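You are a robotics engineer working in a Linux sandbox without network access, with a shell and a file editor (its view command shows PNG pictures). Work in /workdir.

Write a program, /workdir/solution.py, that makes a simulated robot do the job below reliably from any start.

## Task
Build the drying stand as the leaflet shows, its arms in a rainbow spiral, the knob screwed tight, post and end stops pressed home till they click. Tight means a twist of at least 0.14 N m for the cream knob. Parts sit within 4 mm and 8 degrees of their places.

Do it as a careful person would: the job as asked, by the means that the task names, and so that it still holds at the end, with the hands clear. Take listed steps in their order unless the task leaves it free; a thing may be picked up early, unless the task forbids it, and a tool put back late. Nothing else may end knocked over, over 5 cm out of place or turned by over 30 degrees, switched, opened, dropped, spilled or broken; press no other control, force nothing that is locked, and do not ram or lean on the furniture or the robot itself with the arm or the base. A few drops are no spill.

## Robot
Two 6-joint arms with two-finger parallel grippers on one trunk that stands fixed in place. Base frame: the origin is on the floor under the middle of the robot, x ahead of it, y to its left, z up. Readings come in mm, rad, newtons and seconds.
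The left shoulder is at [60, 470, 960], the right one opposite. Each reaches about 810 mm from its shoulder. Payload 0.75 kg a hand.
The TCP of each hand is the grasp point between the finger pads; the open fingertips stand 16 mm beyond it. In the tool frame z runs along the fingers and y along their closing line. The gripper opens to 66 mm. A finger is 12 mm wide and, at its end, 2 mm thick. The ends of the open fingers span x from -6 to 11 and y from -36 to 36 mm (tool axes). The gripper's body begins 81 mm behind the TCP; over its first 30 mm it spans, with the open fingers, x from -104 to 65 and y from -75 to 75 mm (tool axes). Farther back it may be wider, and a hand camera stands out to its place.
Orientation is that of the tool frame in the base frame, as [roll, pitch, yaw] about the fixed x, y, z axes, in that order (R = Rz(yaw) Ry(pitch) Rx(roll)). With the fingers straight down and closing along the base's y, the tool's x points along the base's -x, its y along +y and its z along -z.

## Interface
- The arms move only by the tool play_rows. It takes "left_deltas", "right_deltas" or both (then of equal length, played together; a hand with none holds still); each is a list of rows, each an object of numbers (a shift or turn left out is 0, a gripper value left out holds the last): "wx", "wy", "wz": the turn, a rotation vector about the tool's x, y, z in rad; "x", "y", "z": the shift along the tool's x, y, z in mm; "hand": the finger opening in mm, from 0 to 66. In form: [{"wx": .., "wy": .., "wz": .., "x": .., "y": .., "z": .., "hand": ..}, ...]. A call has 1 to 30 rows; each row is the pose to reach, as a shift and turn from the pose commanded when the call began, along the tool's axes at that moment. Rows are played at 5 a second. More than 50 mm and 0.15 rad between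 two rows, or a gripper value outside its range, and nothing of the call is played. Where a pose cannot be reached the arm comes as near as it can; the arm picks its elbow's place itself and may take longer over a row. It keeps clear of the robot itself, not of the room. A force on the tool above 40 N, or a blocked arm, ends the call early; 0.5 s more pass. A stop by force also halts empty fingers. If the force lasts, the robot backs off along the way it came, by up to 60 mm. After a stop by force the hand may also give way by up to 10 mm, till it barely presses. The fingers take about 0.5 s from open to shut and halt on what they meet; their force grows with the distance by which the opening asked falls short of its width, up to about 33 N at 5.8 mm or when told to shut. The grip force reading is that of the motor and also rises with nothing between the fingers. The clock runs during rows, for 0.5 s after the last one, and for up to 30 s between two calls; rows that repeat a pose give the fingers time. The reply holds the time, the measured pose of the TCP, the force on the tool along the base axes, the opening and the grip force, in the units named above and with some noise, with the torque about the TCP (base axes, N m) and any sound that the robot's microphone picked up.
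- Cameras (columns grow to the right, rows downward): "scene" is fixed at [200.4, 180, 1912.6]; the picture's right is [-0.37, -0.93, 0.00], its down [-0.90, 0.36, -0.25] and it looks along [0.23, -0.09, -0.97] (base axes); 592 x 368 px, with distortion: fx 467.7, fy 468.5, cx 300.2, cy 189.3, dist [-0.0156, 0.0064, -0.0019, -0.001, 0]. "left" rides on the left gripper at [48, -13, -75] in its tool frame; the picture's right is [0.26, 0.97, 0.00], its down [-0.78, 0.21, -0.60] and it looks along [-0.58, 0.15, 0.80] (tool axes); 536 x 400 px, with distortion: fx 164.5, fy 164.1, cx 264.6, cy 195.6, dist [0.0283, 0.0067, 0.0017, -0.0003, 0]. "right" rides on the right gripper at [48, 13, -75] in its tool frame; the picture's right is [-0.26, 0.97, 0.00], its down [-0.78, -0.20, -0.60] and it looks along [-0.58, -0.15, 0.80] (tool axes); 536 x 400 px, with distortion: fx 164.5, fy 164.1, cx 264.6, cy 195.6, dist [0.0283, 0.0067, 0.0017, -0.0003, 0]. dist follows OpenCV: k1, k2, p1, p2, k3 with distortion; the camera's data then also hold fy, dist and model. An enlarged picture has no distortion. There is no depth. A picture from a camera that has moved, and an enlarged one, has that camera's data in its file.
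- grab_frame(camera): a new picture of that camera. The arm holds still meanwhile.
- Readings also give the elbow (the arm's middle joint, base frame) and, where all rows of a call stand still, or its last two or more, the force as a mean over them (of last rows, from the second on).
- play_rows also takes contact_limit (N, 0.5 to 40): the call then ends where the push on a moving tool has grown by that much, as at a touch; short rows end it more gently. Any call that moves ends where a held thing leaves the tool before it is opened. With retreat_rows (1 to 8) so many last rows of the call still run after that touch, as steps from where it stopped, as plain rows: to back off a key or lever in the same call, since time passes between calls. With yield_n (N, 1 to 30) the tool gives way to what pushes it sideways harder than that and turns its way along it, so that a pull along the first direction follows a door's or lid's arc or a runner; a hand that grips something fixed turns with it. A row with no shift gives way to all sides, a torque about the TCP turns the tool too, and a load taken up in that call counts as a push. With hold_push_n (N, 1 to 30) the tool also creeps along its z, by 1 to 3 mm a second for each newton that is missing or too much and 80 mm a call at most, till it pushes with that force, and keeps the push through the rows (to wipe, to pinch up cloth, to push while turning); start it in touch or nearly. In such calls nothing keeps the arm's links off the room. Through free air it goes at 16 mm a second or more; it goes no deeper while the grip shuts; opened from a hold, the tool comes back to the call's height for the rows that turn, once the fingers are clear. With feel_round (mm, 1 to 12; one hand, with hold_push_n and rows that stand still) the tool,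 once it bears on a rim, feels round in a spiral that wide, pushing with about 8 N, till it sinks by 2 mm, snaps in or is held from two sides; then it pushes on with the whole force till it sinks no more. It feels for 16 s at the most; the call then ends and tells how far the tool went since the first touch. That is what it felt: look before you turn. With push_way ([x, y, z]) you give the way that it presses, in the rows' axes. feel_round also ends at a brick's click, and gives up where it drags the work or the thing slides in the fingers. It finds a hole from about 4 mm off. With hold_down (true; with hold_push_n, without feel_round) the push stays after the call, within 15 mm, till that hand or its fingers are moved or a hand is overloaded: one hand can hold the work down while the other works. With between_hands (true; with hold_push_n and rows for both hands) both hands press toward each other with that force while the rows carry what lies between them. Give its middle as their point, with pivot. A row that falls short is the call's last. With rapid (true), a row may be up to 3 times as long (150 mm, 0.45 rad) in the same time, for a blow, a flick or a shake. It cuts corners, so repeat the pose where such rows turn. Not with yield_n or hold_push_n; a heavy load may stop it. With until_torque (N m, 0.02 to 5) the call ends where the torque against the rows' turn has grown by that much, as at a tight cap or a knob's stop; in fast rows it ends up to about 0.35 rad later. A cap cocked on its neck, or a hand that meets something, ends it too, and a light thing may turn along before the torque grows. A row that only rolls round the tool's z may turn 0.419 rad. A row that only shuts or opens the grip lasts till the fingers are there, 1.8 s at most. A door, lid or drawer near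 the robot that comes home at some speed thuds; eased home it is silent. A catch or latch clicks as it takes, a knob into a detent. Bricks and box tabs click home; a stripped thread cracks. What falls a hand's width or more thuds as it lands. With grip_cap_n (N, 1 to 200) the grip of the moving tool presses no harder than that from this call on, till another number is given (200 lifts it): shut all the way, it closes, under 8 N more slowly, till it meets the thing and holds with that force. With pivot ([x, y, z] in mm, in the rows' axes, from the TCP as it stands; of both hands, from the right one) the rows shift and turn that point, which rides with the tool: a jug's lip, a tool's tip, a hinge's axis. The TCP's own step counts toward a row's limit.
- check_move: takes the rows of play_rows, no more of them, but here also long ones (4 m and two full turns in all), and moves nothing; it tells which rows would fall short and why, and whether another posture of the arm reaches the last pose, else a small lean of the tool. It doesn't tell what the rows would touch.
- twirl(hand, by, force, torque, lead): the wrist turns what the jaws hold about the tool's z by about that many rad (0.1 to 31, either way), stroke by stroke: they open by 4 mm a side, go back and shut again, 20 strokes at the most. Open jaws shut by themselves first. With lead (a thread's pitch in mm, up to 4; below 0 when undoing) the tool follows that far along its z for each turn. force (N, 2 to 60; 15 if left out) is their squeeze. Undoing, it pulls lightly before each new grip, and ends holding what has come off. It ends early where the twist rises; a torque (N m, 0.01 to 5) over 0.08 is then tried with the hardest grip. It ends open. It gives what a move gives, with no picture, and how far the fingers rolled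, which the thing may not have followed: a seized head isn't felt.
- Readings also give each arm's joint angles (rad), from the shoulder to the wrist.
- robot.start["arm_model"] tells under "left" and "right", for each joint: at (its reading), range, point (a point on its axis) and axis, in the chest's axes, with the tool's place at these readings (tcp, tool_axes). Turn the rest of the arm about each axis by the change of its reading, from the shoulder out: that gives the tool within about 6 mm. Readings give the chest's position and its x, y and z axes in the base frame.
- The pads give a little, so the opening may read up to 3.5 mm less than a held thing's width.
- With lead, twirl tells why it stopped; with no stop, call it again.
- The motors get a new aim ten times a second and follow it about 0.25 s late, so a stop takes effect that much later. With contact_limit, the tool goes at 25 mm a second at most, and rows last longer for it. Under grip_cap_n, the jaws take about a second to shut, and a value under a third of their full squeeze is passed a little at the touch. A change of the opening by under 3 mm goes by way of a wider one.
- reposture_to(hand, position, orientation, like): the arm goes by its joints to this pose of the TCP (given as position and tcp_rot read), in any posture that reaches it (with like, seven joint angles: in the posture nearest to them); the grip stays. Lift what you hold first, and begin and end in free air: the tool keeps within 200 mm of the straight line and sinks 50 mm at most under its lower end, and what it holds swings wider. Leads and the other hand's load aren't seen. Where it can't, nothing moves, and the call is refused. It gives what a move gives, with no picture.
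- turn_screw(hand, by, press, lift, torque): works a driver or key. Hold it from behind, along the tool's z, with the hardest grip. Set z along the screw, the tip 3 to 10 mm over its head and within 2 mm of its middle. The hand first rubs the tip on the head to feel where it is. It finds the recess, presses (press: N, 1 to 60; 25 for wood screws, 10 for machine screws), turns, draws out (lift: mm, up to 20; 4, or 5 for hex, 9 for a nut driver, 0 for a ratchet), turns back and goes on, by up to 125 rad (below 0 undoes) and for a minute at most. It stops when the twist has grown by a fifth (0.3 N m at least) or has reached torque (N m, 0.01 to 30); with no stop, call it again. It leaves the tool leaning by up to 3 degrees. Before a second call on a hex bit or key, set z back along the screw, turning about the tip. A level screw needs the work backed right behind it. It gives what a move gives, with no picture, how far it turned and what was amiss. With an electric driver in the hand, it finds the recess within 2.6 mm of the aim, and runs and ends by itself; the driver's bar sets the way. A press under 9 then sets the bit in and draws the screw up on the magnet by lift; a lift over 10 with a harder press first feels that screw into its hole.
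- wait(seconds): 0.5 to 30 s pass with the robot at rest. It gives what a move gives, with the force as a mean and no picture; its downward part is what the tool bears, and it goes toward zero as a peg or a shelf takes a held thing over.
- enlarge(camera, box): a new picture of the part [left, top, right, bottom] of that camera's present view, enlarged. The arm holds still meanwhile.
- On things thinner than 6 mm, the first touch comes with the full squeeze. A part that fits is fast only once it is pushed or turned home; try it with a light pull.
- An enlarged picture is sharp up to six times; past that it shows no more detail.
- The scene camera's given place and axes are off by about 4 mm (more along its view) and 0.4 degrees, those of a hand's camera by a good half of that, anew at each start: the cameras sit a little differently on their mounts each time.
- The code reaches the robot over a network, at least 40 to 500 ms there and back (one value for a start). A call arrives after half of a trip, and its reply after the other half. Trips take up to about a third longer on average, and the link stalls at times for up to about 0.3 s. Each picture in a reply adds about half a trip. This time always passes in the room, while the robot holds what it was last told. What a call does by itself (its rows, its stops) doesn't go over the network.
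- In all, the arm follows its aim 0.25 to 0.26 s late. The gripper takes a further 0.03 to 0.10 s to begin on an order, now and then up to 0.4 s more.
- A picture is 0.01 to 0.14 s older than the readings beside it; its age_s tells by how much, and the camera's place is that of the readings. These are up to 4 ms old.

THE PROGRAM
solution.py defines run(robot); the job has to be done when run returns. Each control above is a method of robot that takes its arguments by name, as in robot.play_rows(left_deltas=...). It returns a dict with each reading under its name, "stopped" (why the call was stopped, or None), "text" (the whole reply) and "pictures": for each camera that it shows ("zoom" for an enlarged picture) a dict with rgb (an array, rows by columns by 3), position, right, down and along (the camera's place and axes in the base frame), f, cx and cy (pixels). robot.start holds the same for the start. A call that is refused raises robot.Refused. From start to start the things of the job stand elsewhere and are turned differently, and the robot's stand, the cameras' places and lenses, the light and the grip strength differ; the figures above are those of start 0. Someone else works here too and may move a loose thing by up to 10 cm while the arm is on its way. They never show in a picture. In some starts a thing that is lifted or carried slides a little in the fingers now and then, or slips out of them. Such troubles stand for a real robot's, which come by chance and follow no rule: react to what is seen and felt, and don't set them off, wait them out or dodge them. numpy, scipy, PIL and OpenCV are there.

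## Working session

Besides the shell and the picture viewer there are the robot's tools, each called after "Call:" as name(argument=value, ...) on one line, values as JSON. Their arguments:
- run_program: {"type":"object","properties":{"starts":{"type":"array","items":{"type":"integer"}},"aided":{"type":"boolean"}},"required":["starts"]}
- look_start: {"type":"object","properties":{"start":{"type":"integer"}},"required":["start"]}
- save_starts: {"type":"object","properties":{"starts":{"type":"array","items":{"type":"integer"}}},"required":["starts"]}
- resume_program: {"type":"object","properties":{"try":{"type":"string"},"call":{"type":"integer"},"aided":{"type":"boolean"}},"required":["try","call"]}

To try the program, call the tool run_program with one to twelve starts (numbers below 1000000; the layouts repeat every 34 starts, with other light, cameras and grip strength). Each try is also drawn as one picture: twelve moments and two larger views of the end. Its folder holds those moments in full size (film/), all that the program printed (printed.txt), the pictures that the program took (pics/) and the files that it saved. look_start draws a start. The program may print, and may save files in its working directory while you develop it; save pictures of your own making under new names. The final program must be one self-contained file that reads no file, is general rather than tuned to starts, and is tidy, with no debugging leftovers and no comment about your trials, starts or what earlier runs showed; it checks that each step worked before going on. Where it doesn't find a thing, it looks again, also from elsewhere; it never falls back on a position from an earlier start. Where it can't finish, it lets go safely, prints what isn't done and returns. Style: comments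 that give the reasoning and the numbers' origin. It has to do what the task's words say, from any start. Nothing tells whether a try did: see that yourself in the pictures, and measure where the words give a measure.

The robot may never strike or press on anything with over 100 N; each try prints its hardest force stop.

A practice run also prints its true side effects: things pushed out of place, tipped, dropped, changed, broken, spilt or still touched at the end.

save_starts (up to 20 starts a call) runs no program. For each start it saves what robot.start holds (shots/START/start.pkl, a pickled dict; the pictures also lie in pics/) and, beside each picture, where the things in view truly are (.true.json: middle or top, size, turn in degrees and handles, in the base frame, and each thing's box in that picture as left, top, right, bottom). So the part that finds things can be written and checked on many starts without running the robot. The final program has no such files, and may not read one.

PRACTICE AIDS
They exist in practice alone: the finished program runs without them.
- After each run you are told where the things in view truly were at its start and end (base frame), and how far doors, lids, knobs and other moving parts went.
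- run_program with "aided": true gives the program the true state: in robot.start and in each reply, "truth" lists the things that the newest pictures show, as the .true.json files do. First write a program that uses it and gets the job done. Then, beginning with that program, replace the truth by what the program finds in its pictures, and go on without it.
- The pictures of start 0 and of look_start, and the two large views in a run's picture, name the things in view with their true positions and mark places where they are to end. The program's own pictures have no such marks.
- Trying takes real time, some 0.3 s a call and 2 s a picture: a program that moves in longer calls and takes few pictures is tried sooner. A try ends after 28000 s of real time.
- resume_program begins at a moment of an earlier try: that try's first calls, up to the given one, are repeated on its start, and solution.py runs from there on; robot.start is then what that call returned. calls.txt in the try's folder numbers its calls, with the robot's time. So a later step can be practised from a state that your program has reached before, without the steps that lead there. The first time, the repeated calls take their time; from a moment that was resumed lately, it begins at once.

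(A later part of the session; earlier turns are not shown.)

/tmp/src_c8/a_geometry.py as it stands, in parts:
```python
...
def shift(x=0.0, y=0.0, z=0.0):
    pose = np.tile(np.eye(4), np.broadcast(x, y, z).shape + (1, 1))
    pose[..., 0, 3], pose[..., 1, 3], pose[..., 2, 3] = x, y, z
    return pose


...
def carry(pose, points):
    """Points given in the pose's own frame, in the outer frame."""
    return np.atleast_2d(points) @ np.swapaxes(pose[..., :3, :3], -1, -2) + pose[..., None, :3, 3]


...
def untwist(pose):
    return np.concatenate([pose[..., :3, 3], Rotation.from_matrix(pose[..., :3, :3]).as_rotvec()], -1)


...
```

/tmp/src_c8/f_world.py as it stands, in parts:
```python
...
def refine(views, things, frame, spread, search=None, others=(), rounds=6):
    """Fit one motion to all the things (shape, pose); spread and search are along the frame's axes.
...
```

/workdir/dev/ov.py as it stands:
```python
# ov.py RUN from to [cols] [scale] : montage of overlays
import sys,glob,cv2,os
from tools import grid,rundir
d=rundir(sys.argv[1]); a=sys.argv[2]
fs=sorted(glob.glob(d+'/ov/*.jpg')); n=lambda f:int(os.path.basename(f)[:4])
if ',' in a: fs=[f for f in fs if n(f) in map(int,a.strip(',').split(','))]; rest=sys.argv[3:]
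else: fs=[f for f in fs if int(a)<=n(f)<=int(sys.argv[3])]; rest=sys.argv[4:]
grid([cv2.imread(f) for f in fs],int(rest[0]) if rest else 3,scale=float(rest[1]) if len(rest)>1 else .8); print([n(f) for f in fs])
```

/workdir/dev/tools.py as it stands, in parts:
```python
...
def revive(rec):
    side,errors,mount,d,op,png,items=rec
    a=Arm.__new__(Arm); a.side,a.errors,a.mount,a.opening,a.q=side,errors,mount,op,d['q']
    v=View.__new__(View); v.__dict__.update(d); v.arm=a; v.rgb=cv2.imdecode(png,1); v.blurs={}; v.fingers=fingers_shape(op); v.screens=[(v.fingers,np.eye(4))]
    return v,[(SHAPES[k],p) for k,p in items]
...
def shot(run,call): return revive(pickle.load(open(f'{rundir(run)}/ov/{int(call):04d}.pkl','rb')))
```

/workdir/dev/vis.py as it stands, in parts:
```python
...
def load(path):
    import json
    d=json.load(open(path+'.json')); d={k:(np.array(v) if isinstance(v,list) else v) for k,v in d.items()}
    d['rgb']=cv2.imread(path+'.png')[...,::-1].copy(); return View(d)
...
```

View /tmp/a.png

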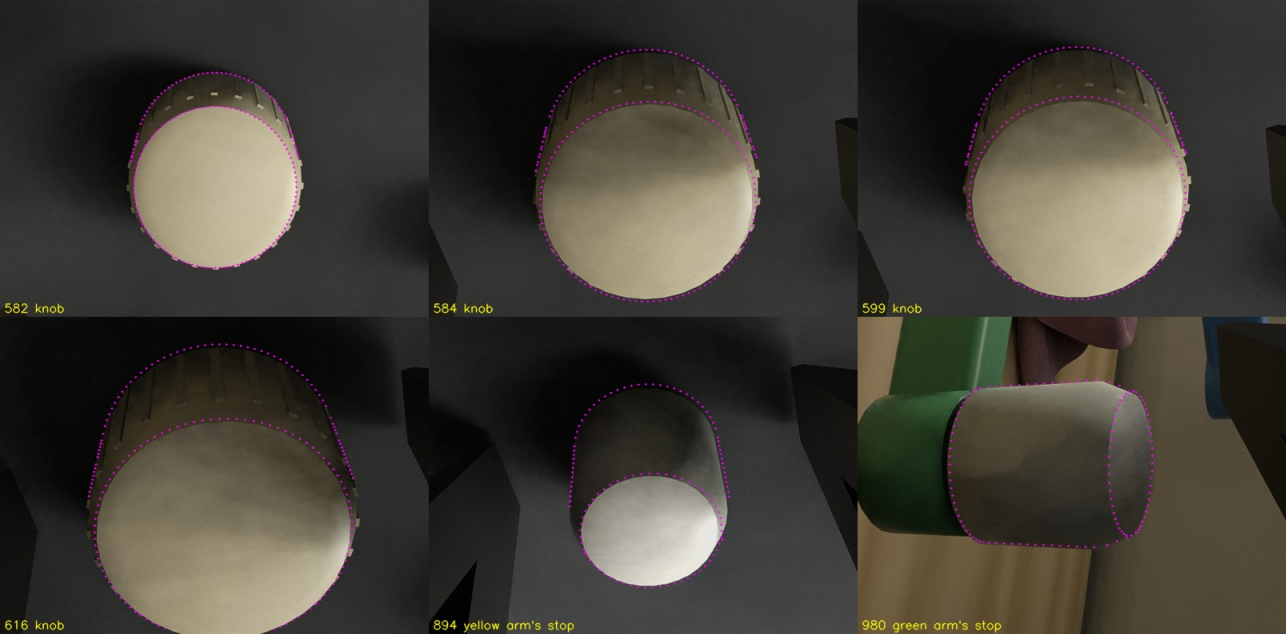

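```bash
cd /workdir/dev; export PYTHONPATH=$PYTHONPATH:/workdir/src; grep -n "^def \|^class " tools.py; grep -n "def load_view\|def loadview\|def ovload" -A14 tools.py | head -50; sed -n 1,50p ../src/d_views.py
```

```text
5:def grid(ims,cols,out='/tmp/a.png',scale=1):
10:def draw(view,items,cam=False,mask=True,text=None):
19:def load_survey(s,run='011'):
27:def revive(rec):
32:def rundir(n): return sorted(glob.glob(f'/workdir/runs/{n}*'))[0]
33:def shot(run,call): return revive(pickle.load(open(f'{rundir(run)}/ov/{int(call):04d}.pkl','rb')))
from c_shapes import *

# ---------------------------------------------------- pictures and edge fits


class View:
    """A picture of a hand's camera, with the readings at which it was taken."""

    def __init__(self, picture, arm):
        self.arm, self.rgb = arm, picture["rgb"]
        self.size = np.array(self.rgb.shape[1::-1])
        self.focal = np.array([picture["f"], picture.get("fy", picture["f"])])
        self.centre = np.array([picture["cx"], picture["cy"]])
        self.distortion = picture.get("dist")
        self.q = joints_for(shift(*-SHOULDER[arm.side]) @ camera_pose(picture) @ inv(arm.mount))
        self.fingers = fingers_shape(arm.opening)
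        self.screens = [(self.fingers, np.eye(4))]  # what rides on the tool and hides things

    def pose(self):
        return self.arm.tool(self.q) @ self.arm.lens()

    def pixels(self, points):
        """Where points given in the camera's frame lie in the picture."""
        x, y = np.moveaxis(points[..., :2] / np.maximum(points[..., 2:], 1e-3), -1, 0)
        if self.distortion is not None:
            k1, k2, p1, p2 = self.distortion[:4]
            x, y = np.clip(x, -3, 3), np.clip(y, -3, 3)
            r2 = x * x + y * y
            gain = 1 + k1 * r2 + k2 * r2 * r2
            x, y = (x * gain + 2 * p1 * x * y + p2 * (r2 + 2 * x * x),
                    y * gain + 2 * p2 * x * y + p1 * (r2 + 2 * y * y))
        return np.stack([x, y], -1) * self.focal + self.centre

    def within(self, pixels, border=3):
        return ((pixels > border) & (pixels < self.size - 1 - border)).all(-1)

    @functools.lru_cache(24)
    def blurred(self, sigma):
        return cv2.GaussianBlur(self.rgb, (0, 0), sigma)

    def open_area(self):
        """255 where neither a finger nor the picture's border is."""
        area = np.full(self.rgb.shape[:2], 255, np.uint8)
        for _, _, corners in self.fingers.solids:
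            points = np.concatenate([corners[:, None] * (1 - t) + corners[None] * t for t in (0, 0.25, 0.5)])
            points = carry(inv(self.arm.lens()), points.reshape(-1, 3))
            pixels = np.clip(self.pixels(points[points[:, 2] > 5]), -2e4, 2e4)
            cv2.fillConvexPoly(area, cv2.convexHull(pixels.astype(np.int32)), 0)
        grow = 2 * int(self.focal[0] / 50) + 1
```

```bash
cd /workdir/dev; export PYTHONPATH=$PYTHONPATH:/workdir/src; sed -n 27,33p tools.py; cat > t40.py <<'E'
import glob,re,sys
from tools import *
from j_stand import *
for f in sorted(glob.glob('/workdir/runs/058_start*/log.txt')):
    run=f.split('/')[-2]
    for l in open(f):
        m=re.match(r'\s*(\d+)\s+look_at (.*?) (\d\.\d\d) (\d\.\d\d) \[',l)
        if m and float(m[4])<0.52:
            v,items=shot(run+'/',m[1]) if 0 else revive(pickle.load(open(f'/workdir/runs/{run}/ov/{int(m[1]):04d}.pkl','rb')))
            shape,pose=items[0]; mid=carry(pose,shape.middle)[0]; tip=1/shape.radius
            mo,sh,_=refine([v],[(shape,pose)],shift(*mid),[2,2,2,0.01+tip/4,0.01+tip/4,0.03],np.array([1,1,1,0.003,0.003,0.01]))
            print(run,m[1],m[2],m[3],m[4],'->',round(sh,2),(carry(mo,mid)[0]-mid).round(1),(untwist(mo)[3:]/DEG).round(1))
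E
python3 t40.py
```

```text
def revive(rec):
    side,errors,mount,d,op,png,items=rec
    a=Arm.__new__(Arm); a.side,a.errors,a.mount,a.opening,a.q=side,errors,mount,op,d['q']
    v=View.__new__(View); v.__dict__.update(d); v.arm=a; v.rgb=cv2.imdecode(png,1); v.blurs={}; v.fingers=fingers_shape(op); v.screens=[(v.fingers,np.eye(4))]
    return v,[(SHAPES[k],p) for k,p in items]
def rundir(n): return sorted(glob.glob(f'/workdir/runs/{n}*'))[0]
def shot(run,call): return revive(pickle.load(open(f'{rundir(run)}/ov/{int(call):04d}.pkl','rb')))
058_start0 304 sleeve 0.48 0.48 -> 0.88 [ 0.4 -0.2 -0.4] [-0.   0.  -0.2]
058_start0 1125 purple arm's stop 0.58 0.47 -> 0.6 [-0.4  0.9  0.1] [-0.1 -0.1  0.2]
058_start1 252 dish 0.16 0.16 -> 0.15 [ 0. -0.  0.] [-0.2 -0.1  0.3]
058_start1 302 sleeve 0.68 0.49 -> 0.77 [ 0.5 -0.1 -0. ] [-0.   0.2 -0.3]
058_start1 645 knob 0.48 0.42 -> 0.8 [ 0.9  0.3 -1.9] [0.9 0.2 0.8]
058_start1 793 red arm's stop 0.68 0.40 -> 0.84 [ 0.9 -0.1 -0.7] [-0.2 -0.  -0.5]
058_start1 931 yellow arm's stop 0.68 0.50 -> 0.76 [ 1.3  0.4 -0.3] [-0.2  0.6  0.1]
058_start1 1006 green arm's stop 0.61 0.50 -> 0.83 [ 1.  -0.1 -0.6] [ 0.3 -0.   0. ]
058_start10 69 collar 0.11 0.11 -> 0.12 [-0.   0.  -0.8] [-3.  -0.4 -0.3]
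058_start10 561 collar 0.57 0.47 -> 0.8 [ 1. -0. -2.] [ 0.9 -2.1 -1. ]
058_start2 71 collar 0.59 0.45 -> 0.8 [ 0.8 -0.1 -2.5] [ 0.9  0.2 -2.2]
058_start2 322 orange 0.10 0.10 -> 0.1 [ 0.1  0.1 -0.9] [-1.4  0.   0.1]
058_start2 386 yellow 0.64 0.51 -> 0.72 [ 0.6  0.2 -0.5] [0.5 1.8 0.1]
058_start2 543 collar 0.51 0.38 -> 0.7 [ 1.4 -0.9 -2.8] [ 2.2 -0.4  1.7]
058_start2 560 collar 0.54 0.41 -> 0.7 [ 1.  -0.7 -2.1] [0.1 1.6 0.5]
058_start2 584 knob 0.44 0.27 -> 0.82 [ 1.2  0.  -2.7] [0.1 0.3 0.2]
058_start2 599 knob 0.33 0.30 -> 0.84 [ 1.3  0.2 -2.9] [-0.3  0.9  5.6]
058_start2 616 knob 0.54 0.35 -> 0.78 [ 0.7  0.2 -1. ] [-0.   0.1 -0.1]
058_start2 631 knob 0.58 0.50 -> 0.84 [ 0.9  0.2 -2.1] [ 0.3  0.3 -0. ]
058_start2 822 orange arm's stop 0.59 0.49 -> 0.75 [ 0.5 -0.1 -0.2] [ 0.6  0.3 -0.4]
058_start2 833 knob 0.44 0.27 -> 0.76 [ 1.3 -0.3 -2.3] [0.7 0.2 3.1]
058_start2 894 yellow arm's stop 0.64 0.40 -> 0.86 [ 1.6  0.1 -2.1] [-0.2  0.4 -0.2]
058_start2 980 green arm's stop 0.61 0.30 -> 0.74 [-0.2 -0.3 -0.1] [0.3 0.2 0.1]
058_start2 1032 blue arm's stop 0.60 0.49 -> 0.67 [ 0.1  0.  -0.2] [0.2 0.3 0. ]
058_start3 535 purple 0.39 0.06 -> 0.06 [-0.9  1.   0.2] [-0.9 -0.1  0. ]
058_start3 631 knob 0.67 0.51 -> 0.65 [-0.1  0.  -0.1] [-1.2  1.3  0.5]
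058_start3 1086 green arm's stop 0.63 0.28 -> 0.88 [ 1.3  0.6 -1. ] [-0.1  0.4 -0.1]
058_start3 1140 blue arm's stop 0.66 0.43 -> 0.86 [ 1.  -0.  -0.5] [-0.   0.7  0.1]
058_start3 1167 blue arm's stop 0.50 0.49 -> 0.61 [-1.4  1.6  0.9] [-1.3 -2.4 -0.1]
058_start4 276 sleeve 0.71 0.46 -> 0.84 [ 0.2 -0.  -0.3] [ 0.   0.5 -0.1]
058_start5 256 sleeve 0.46 0.45 -> 0.7 [-2.  -0.1  0. ] [ 0.3 -0.1  1.4]
058_start5 259 sleeve 0.41 0.38 -> 0.81 [-0.6  0.2 -0. ] [0.3 0.3 0.5]
058_start5 276 sleeve 0.58 0.51 -> 0.89 [ 0.   0.1 -0.2] [-0.7 -0.  -0.1]
058_start6 248 sleeve 0.50 0.45 -> 0.73 [ 0.3 -0.1 -0. ] [ 0.2 -0.4 -2.4]
058_start6 298 red 0.38 0.08 -> 0.08 [ 0.3  0.4 -0.5] [-0.2 -0.1  0.1]
058_start6 616 blue 0.15 0.15 -> 0.15 [-0.6 -0.   1.2] [-0.8  0.6  0.1]
```

```bash
cd /workdir; p(){ echo == $1 $2; grep -v "   move\|settle" runs/058_start$1/log.txt | awk -v a=$2 -v b=$3 '$1>=a && $1<=b' | cut -c1-120; }; p 3 495 512; p 10 497 514; p 3 905 1000 | grep -v "look_at\|lookout\|closed\|CHECK"; p 3 250 262; p 3 631 640; cd dev;  export PYTHONPATH=$PYTHONPATH:/workdir/src; python3 ov.py 058_start3 501,915,929,943,955,957
```

```text
== 3 495
 495    lower [0.2 0.4 42.7] [-0.3 -0.5 -0.6] [1.3 0.2 1.8]
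 496    lower [0.1 0.6 13.5] [-0.1 -0.4 -0.8] [1.3 -0.1 1.4]
 497    lower [1.1 -0.2 1.0] [-1.0 0.1 -3.8] [0.4 0.9 5.8]
 501   look_at green 0.74 0.74 [0.6 0.7 1.5] [-2.0 2.1 -0.6]
 501   seated [0.5 0.5 4.0 1.2 2.6 -0.6]
 501 TROUBLE the green sits too high
 501 STEP blue
 501 fetch blue 0.28 None
 503   look_at blue 0.77 0.77 [0.2 0.1 0.2] [-0.7 1.1 -0.1]
 505   look_at blue 0.74 0.72 [-0.1 0.0 -0.0] [-0.2 0.5 0.0]
 507   look_at blue 0.73 0.73 [-0.1 -0.0 0.0] [0.1 0.3 0.0]
 508   closed 7.80
 510   hold blue 0.74 [0.4 -1.1 -0.5 -0.9 -0.9 0.2] 7.80
 511 CHECKPOINT blue held clock 768.70 real 730
 511   lookout [-0.0 -55.0 12.0]
 511   lookout [69.3 -40.0 12.0]
== 10 497
 497    lower [-0.4 0.4 40.3] [0.9 0.1 -1.4] [0.5 -0.3 1.3]
 498    lower [0.0 0.1 27.8] [-0.1 0.1 -1.5] [1.1 -0.2 1.7]
 499    lower [0.4 -0.1 1.5] [-0.2 -0.2 -3.7] [0.4 -0.1 6.8]
 503   look_at blue 0.72 0.72 [0.1 -0.4 1.4] [3.0 1.0 -0.1]
 503   seated [-0.1 0.1 4.0 1.4 2.8 -0.1]
 503 TROUBLE the blue sits too high
 504 STEP purple
 504 fetch purple None ('left', np.float64(0.7))
 507   look_at purple 0.77 0.77 [-0.2 0.5 -0.2] [-0.4 -0.3 0.0]
 509   look_at purple 0.73 0.72 [-0.2 0.0 -0.2] [-0.3 1.4 -0.1]
 513   look_at purple 0.72 0.70 [0.0 -0.1 0.0] [0.3 0.0 0.0]
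 514   closed 7.90
== 3 905
 907   hold red arm's stop 0.81 [-0.8 0.2 0.4 0.3 -0.6 -0.0] 17.90
 911   hold red arm's stop 0.80 [0.3 0.5 -0.3 0.0 0.1 0.0] 17.90
 912   base 0.58 0.58 [-1.0 0.8 -0.7] [-0.9 0.2 -1.0]
 914   hold red arm's stop 0.76 [0.3 -0.2 0.2 -0.0 -0.1 0.0] 17.90
 915   base 0.42 0.32 [-2.0 1.2 1.2] [-0.9 0.2 -1.0]
 915 TROUBLE the seat of the red arm's stop is not where it was
 922 found foot 0.66 [439.4 -617.5 729.6] 0.01
 922 stand 0.51 [-0.2 0.0 -0.0] -0.22
 925   hold red arm's stop 0.83 [-0.4 0.2 2.0 -0.1 -0.1 0.0] 17.60
 926   base 0.61 0.61 [-0.0 0.7 -1.1] [-0.9 0.2 -0.8]
 928   hold red arm's stop 0.81 [0.4 -0.2 0.1 0.1 -0.0 0.0] 17.60
 929   base 0.43 0.32 [-1.1 1.0 1.2] [-0.9 0.2 -0.8]
 929 TROUBLE the seat of the red arm's stop is not where it was
 936 found foot 0.73 [439.4 -617.5 728.5] 0.02
 936 stand 0.51 [0.1 0.2 -0.0] 0.07
 939   hold red arm's stop 0.84 [-0.3 0.2 -0.1 -0.1 0.0 0.0] 17.60
 940   base 0.58 0.58 [-0.6 0.4 -0.7] [-0.8 0.5 -0.9]
 942   hold red arm's stop 0.81 [0.2 -0.1 0.0 0.1 0.1 0.0] 17.60
 943   base 0.45 0.32 [-1.3 0.6 0.7] [-0.8 0.5 -0.9]
 943 TROUBLE the seat of the red arm's stop is not where it was
 950 found foot 0.72 [439.2 -617.5 729.0] 0.02
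 950 stand 0.51 [-0.1 -0.1 -0.0] -0.09
 953   hold red arm's stop 0.85 [-0.1 0.1 0.3 -0.0 0.0 0.0] 17.60
 954   base 0.60 0.60 [-0.2 0.5 -0.9] [-0.9 0.3 -0.8]
 956   hold red arm's stop 0.81 [-0.1 0.1 0.2 0.0 -0.1 -0.0] 17.60
 957   base 0.45 0.39 [-0.9 0.8 0.6] [-0.9 0.3 -0.8]
 959    enter [0.6 -0.6 3.4] [-0.1 -0.0 -0.1] [0.4 -1.2 2.3]
 960    enter [0.0 -0.2 2.5] [-0.5 0.3 -0.7] [0.3 -0.9 2.2]
 961    enter [-1.6 1.0 -1.1] [-0.0 -0.1 0.0] [-4.5 3.4 -0.6]
 962    enter [-0.2 -0.1 -1.9] [0.5 -0.5 0.1] [-4.7 3.0 0.0]
 963    enter [0.1 -0.3 -4.6] [0.1 -0.1 0.1] [-3.4 3.3 1.1]
 964   gap 0.51 2.79
 968   seated [0.6 0.1 -0.6 0.0 0.2 0.7]
 968 pinch red arm's stop 0.82 30 9 [-62.0 33.7 110.4 70.9 70.9 -56.6]
 975 REPLY  heard: snap
 975   pinched 33.30 [-1.9 3.1 1.8] ['snap']
 977 STEP orange arm's stop
 977 fetch orange arm's stop 0.09 None
 988   hold orange arm's stop 0.82 [-0.5 -0.2 0.7 -0.5 0.1 0.1] 17.40
 991   hold orange arm's stop 0.70 [0.2 0.6 0.3 -0.1 0.1 -0.0] 17.40
 992   base 0.62 0.62 [0.5 0.2 1.3] [0.4 -0.1 -0.1]
 994   hold orange arm's stop 0.77 [-0.3 0.3 -0.1 0.1 0.1 -0.0] 17.40
 995   base 0.52 0.50 [0.6 -0.2 0.6] [0.4 -0.1 -0.1]
 996    enter [2.6 -1.4 7.0] [-1.6 0.8 -2.2] [1.5 -0.7 2.4]
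 997    enter [1.6 -0.7 6.3] [-2.7 1.4 -4.1] [3.9 -2.0 0.2]
 998 TROUBLE the orange arm's stop doesn't go in
== 3 250
 253   look_at dish 0.90 0.90 [-0.4 -0.7 0.6] [0.0 -0.1 -2.6]
 253   seated [-0.5 0.6 0.6 -0.1 0.0 -2.6]
 253 STEP sleeve
 253 fetch sleeve None ('left', np.float64(6.7))
 256   look_at sleeve 0.73 0.73 [0.5 -0.7 -0.1] [-0.2 -0.3 -2.1]
 258   look_at sleeve 0.64 0.68 [-0.0 -0.0 -0.2] [-0.0 -0.1 -5.9]
 258 TROUBLE a pose is out of reach
 259 fetch sleeve None ('left', np.float64(7.3))
 261   look_at sleeve 0.79 0.79 [0.2 0.4 -0.1] [0.2 -0.1 6.6]
== 3 631
 631   look_at knob 0.67 0.51 [0.5 -0.3 0.9] [-0.5 -5.3 6.0]
 632   closed 29.40
 634   hold knob 0.67 [3.1 0.3 -1.8 2.5 -2.7 0.7] 29.40
 634 TROUBLE no place is in reach for the knob
 635 CHECKPOINT knob held clock 954.70 real 914
 635   lookout [-0.0 -25.0 12.0]
 635   lookout [40.0 0.0 12.0]
 638   hold knob 0.74 [-2.2 0.4 2.9 -3.8 2.3 -1.3] 29.10
 639   base 0.59 0.59 [0.6 0.6 1.2] [-0.0 0.2 -0.4]
[501, 915, 929, 943, 957]
```

View /tmp/a.png

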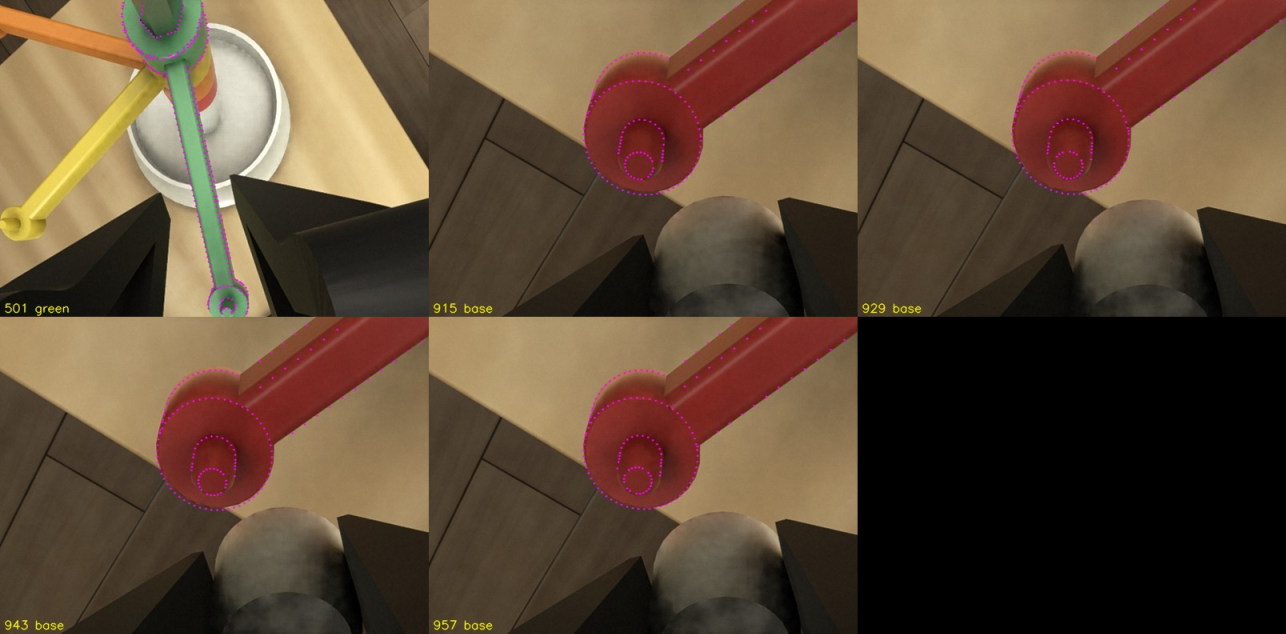

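```bash
cd /workdir; p(){ echo == $1 $2; grep -v "   move\|settle" runs/058_start$1/log.txt | awk -v a=$2 -v b=$3 '$1>=a && $1<=b' | cut -c1-120; }; p 5 326 341 | head -14; p 6 405 432; p 6 505 525; p 3 620 632; p 3 259 272; p 0 596 606; ls dev/ck | grep "058_start5.*pkl"
```

```text
== 5 326
 326    lower [-0.0 -0.8 20.9] [0.0 0.4 -0.0] [1.4 -0.3 3.0]
 327    lower [0.8 -0.7 -0.8] [-0.7 0.5 -2.0] [-1.7 -1.1 9.0]
 331   look_at red 0.73 0.73 [0.3 -0.7 0.4] [2.2 -1.5 -0.0]
 331   seated [0.0 0.7 2.9 0.2 2.6 -0.0]
 331 STEP orange
 331 fetch orange None ('left', np.float64(1.2))
 334   look_at orange 0.77 0.77 [-0.2 -0.3 0.2] [0.4 1.6 0.1]
 336   look_at orange 0.75 0.73 [0.0 -0.1 -0.2] [0.1 0.3 -0.0]
 338   look_at orange 0.72 0.68 [-0.1 -0.0 -0.0] [0.0 -0.1 0.0]
 339   closed 8.00
 341   hold orange 0.70 [1.5 -1.5 -2.4 -0.8 -2.1 0.2] 8.00
 341 TROUBLE no place is in reach for the orange
 341 TROUBLE no place is in reach for the orange
== 6 405
 406   hold yellow 0.75 [0.4 0.3 -0.0 -0.1 -0.5 -0.0] 7.80
 407   base 0.61 0.60 [0.2 -0.0 -0.1] [-0.1 -0.0 -0.2]
 409    enter [1.1 0.2 4.5] [-0.6 0.1 -0.7] [0.8 -0.3 1.9]
 410    enter [0.8 0.2 2.4] [-0.7 0.1 -0.8] [0.4 -0.1 1.8]
 411    enter [0.3 0.1 0.0] [-0.5 0.1 -0.5] [-0.4 0.7 1.8]
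 412    enter [-1.6 0.3 -2.9] [0.5 -0.2 -0.6] [-1.8 1.0 0.6]
 413    enter [1.3 -0.1 -4.2] [0.0 0.1 0.0] [-4.4 1.4 -0.4]
 414    lower [1.2 -0.0 75.4] [-0.6 -0.1 -1.7] [4.5 -0.1 0.6]
 415    lower [1.1 -0.1 62.3] [-0.6 -0.2 -1.9] [-0.1 -0.1 2.9]
 416    lower [1.4 0.0 32.3] [-0.8 -0.2 -1.3] [-0.2 0.7 2.4]
 417    lower [1.8 -0.0 4.6] [-1.1 -0.4 -7.7] [-4.4 -2.1 16.5]
 418    lower [1.8 -0.5 4.4] [-1.7 -0.3 -7.6] [-4.9 1.5 13.7]
 419    lower [1.8 -0.6 4.2] [-0.9 0.3 -7.3] [-5.8 -1.1 14.0]
 420    lower [2.4 -1.4 4.3] [0.8 -0.7 -5.0] [-10.2 1.2 9.4]
 421    lower [2.3 -1.7 4.2] [-1.2 1.0 -7.3] [-7.4 -1.0 14.4]
 422 REPLY  heard: pop
 422 TROUBLE the yellow sticks on its way down
 424 CHECKPOINT yellow held clock 693.40 real 675
 424   lookout [-40.0 -69.3 12.0]
 424   lookout [-80.0 0.0 12.0]
 426   hold yellow 0.76 [-0.8 -0.6 0.3 -0.8 1.5 -0.3] 7.80
 427   base 0.53 0.53 [2.8 -4.0 1.2] [0.3 0.6 -1.9]
 429   hold yellow 0.77 [0.1 0.1 0.5 0.1 -0.3 0.1] 7.80
 430   base 0.51 0.41 [2.9 -4.4 -0.2] [0.3 0.6 -1.9]
 432    enter [0.5 -0.5 3.4] [-0.2 0.4 -0.8] [0.4 0.0 1.7]
== 6 505
 509   look_at blue 0.75 0.73 [0.1 -0.0 0.0] [0.0 0.2 0.0]
 510   closed 7.80
 512   hold blue 0.76 [0.3 1.1 0.4 2.1 -0.1 0.5] 7.80
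 513 CHECKPOINT blue held clock 830.30 real 790
 513   lookout [27.5 -47.6 12.0]
 513   lookout [55.0 0.0 12.0]
 516   hold blue 0.79 [0.9 -1.1 -0.1 -1.4 0.0 -0.1] 7.80
 517   base 0.56 0.56 [0.4 -0.7 2.1] [-0.0 -0.1 -0.2]
 519   hold blue 0.79 [-0.1 -0.1 0.0 0.0 -0.1 -0.1] 7.80
 520   base 0.53 0.51 [0.8 -1.1 -0.1] [-0.0 -0.1 -0.2]
 522    enter [-4.1 1.6 19.0] [2.6 -1.2 -9.9] [0.2 -0.9 2.1]
 523 TROUBLE the blue doesn't go in
 524 CHECKPOINT blue held clock 848.90 real 807
 524   lookout [27.5 -47.6 12.0]
 524   lookout [55.0 0.0 12.0]
== 3 620
 620    enter [1.0 -0.0 -3.9] [0.1 0.3 -1.4] [-4.2 0.6 -1.3]
 621    lower [-0.3 -0.7 3.1] [0.5 -0.2 -0.2] [4.9 -1.6 0.4]
 625   look_at collar 0.82 0.82 [0.1 -1.0 0.9] [-1.6 -6.1 -2.8]
 625   seated [1.2 -0.3 1.0 3.8 -5.1 -2.7]
 625 STEP knob
 625 fetch knob None ('right', np.float64(1.2))
 627   look_at knob 0.88 0.88 [1.4 0.8 -1.1] [0.1 0.7 1.1]
 629   look_at knob 0.72 0.75 [-0.4 0.1 1.0] [1.8 -1.1 11.8]
 631   look_at knob 0.67 0.51 [0.5 -0.3 0.9] [-0.5 -5.3 6.0]
 632   closed 29.40
== 3 259
 259 fetch sleeve None ('left', np.float64(7.3))
 261   look_at sleeve 0.79 0.79 [0.2 0.4 -0.1] [0.2 -0.1 6.6]
 263   look_at sleeve 0.63 0.53 [-0.3 -0.0 0.2] [0.0 -0.1 -7.5]
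 266   look_at sleeve 0.65 0.69 [-0.7 0.0 0.1] [-0.2 -0.3 8.9]
 267   closed 23.80
 269   hold sleeve 0.77 [-1.3 -1.5 2.2 0.0 0.6 -0.3] 23.50
 270 REPLY stopped in row 24 (left hand): the held thing left the tool
 270 TROUBLE the sleeve slipped from the fingers
== 0 596
 596    enter [-0.7 -0.6 1.4] [-0.1 0.9 -0.3] [-0.2 -0.9 0.2]
 597    enter [-1.0 1.0 0.3] [0.7 -0.1 0.7] [-4.5 0.4 -2.1]
 598    enter [-0.8 0.8 0.2] [1.4 -0.2 0.9] [-4.6 1.2 -0.9]
 599    enter [-0.7 0.7 0.4] [2.0 -0.4 0.7] [-3.9 1.7 -2.2]
 600    enter [-0.1 0.1 0.3] [2.0 -0.5 0.8] [-4.8 1.4 -1.4]
 601    enter [-0.2 -0.9 -0.4] [0.6 0.3 -2.3] [-5.6 2.1 2.4]
 602    enter [-0.2 -0.6 -0.4] [-0.1 0.4 -1.0] [-2.5 0.4 1.2]
 603    enter [0.7 -0.2 -0.5] [-0.7 1.0 -3.0] [-2.6 -1.0 4.7]
 604    enter [0.6 -0.2 -0.9] [-1.2 0.5 -4.4] [-1.4 -0.2 9.2]
 605 TROUBLE the collar doesn't go in
058_start5_152.pkl
058_start5_210.pkl
058_start5_280.pkl
058_start5_311.pkl
058_start5_66.pkl
```

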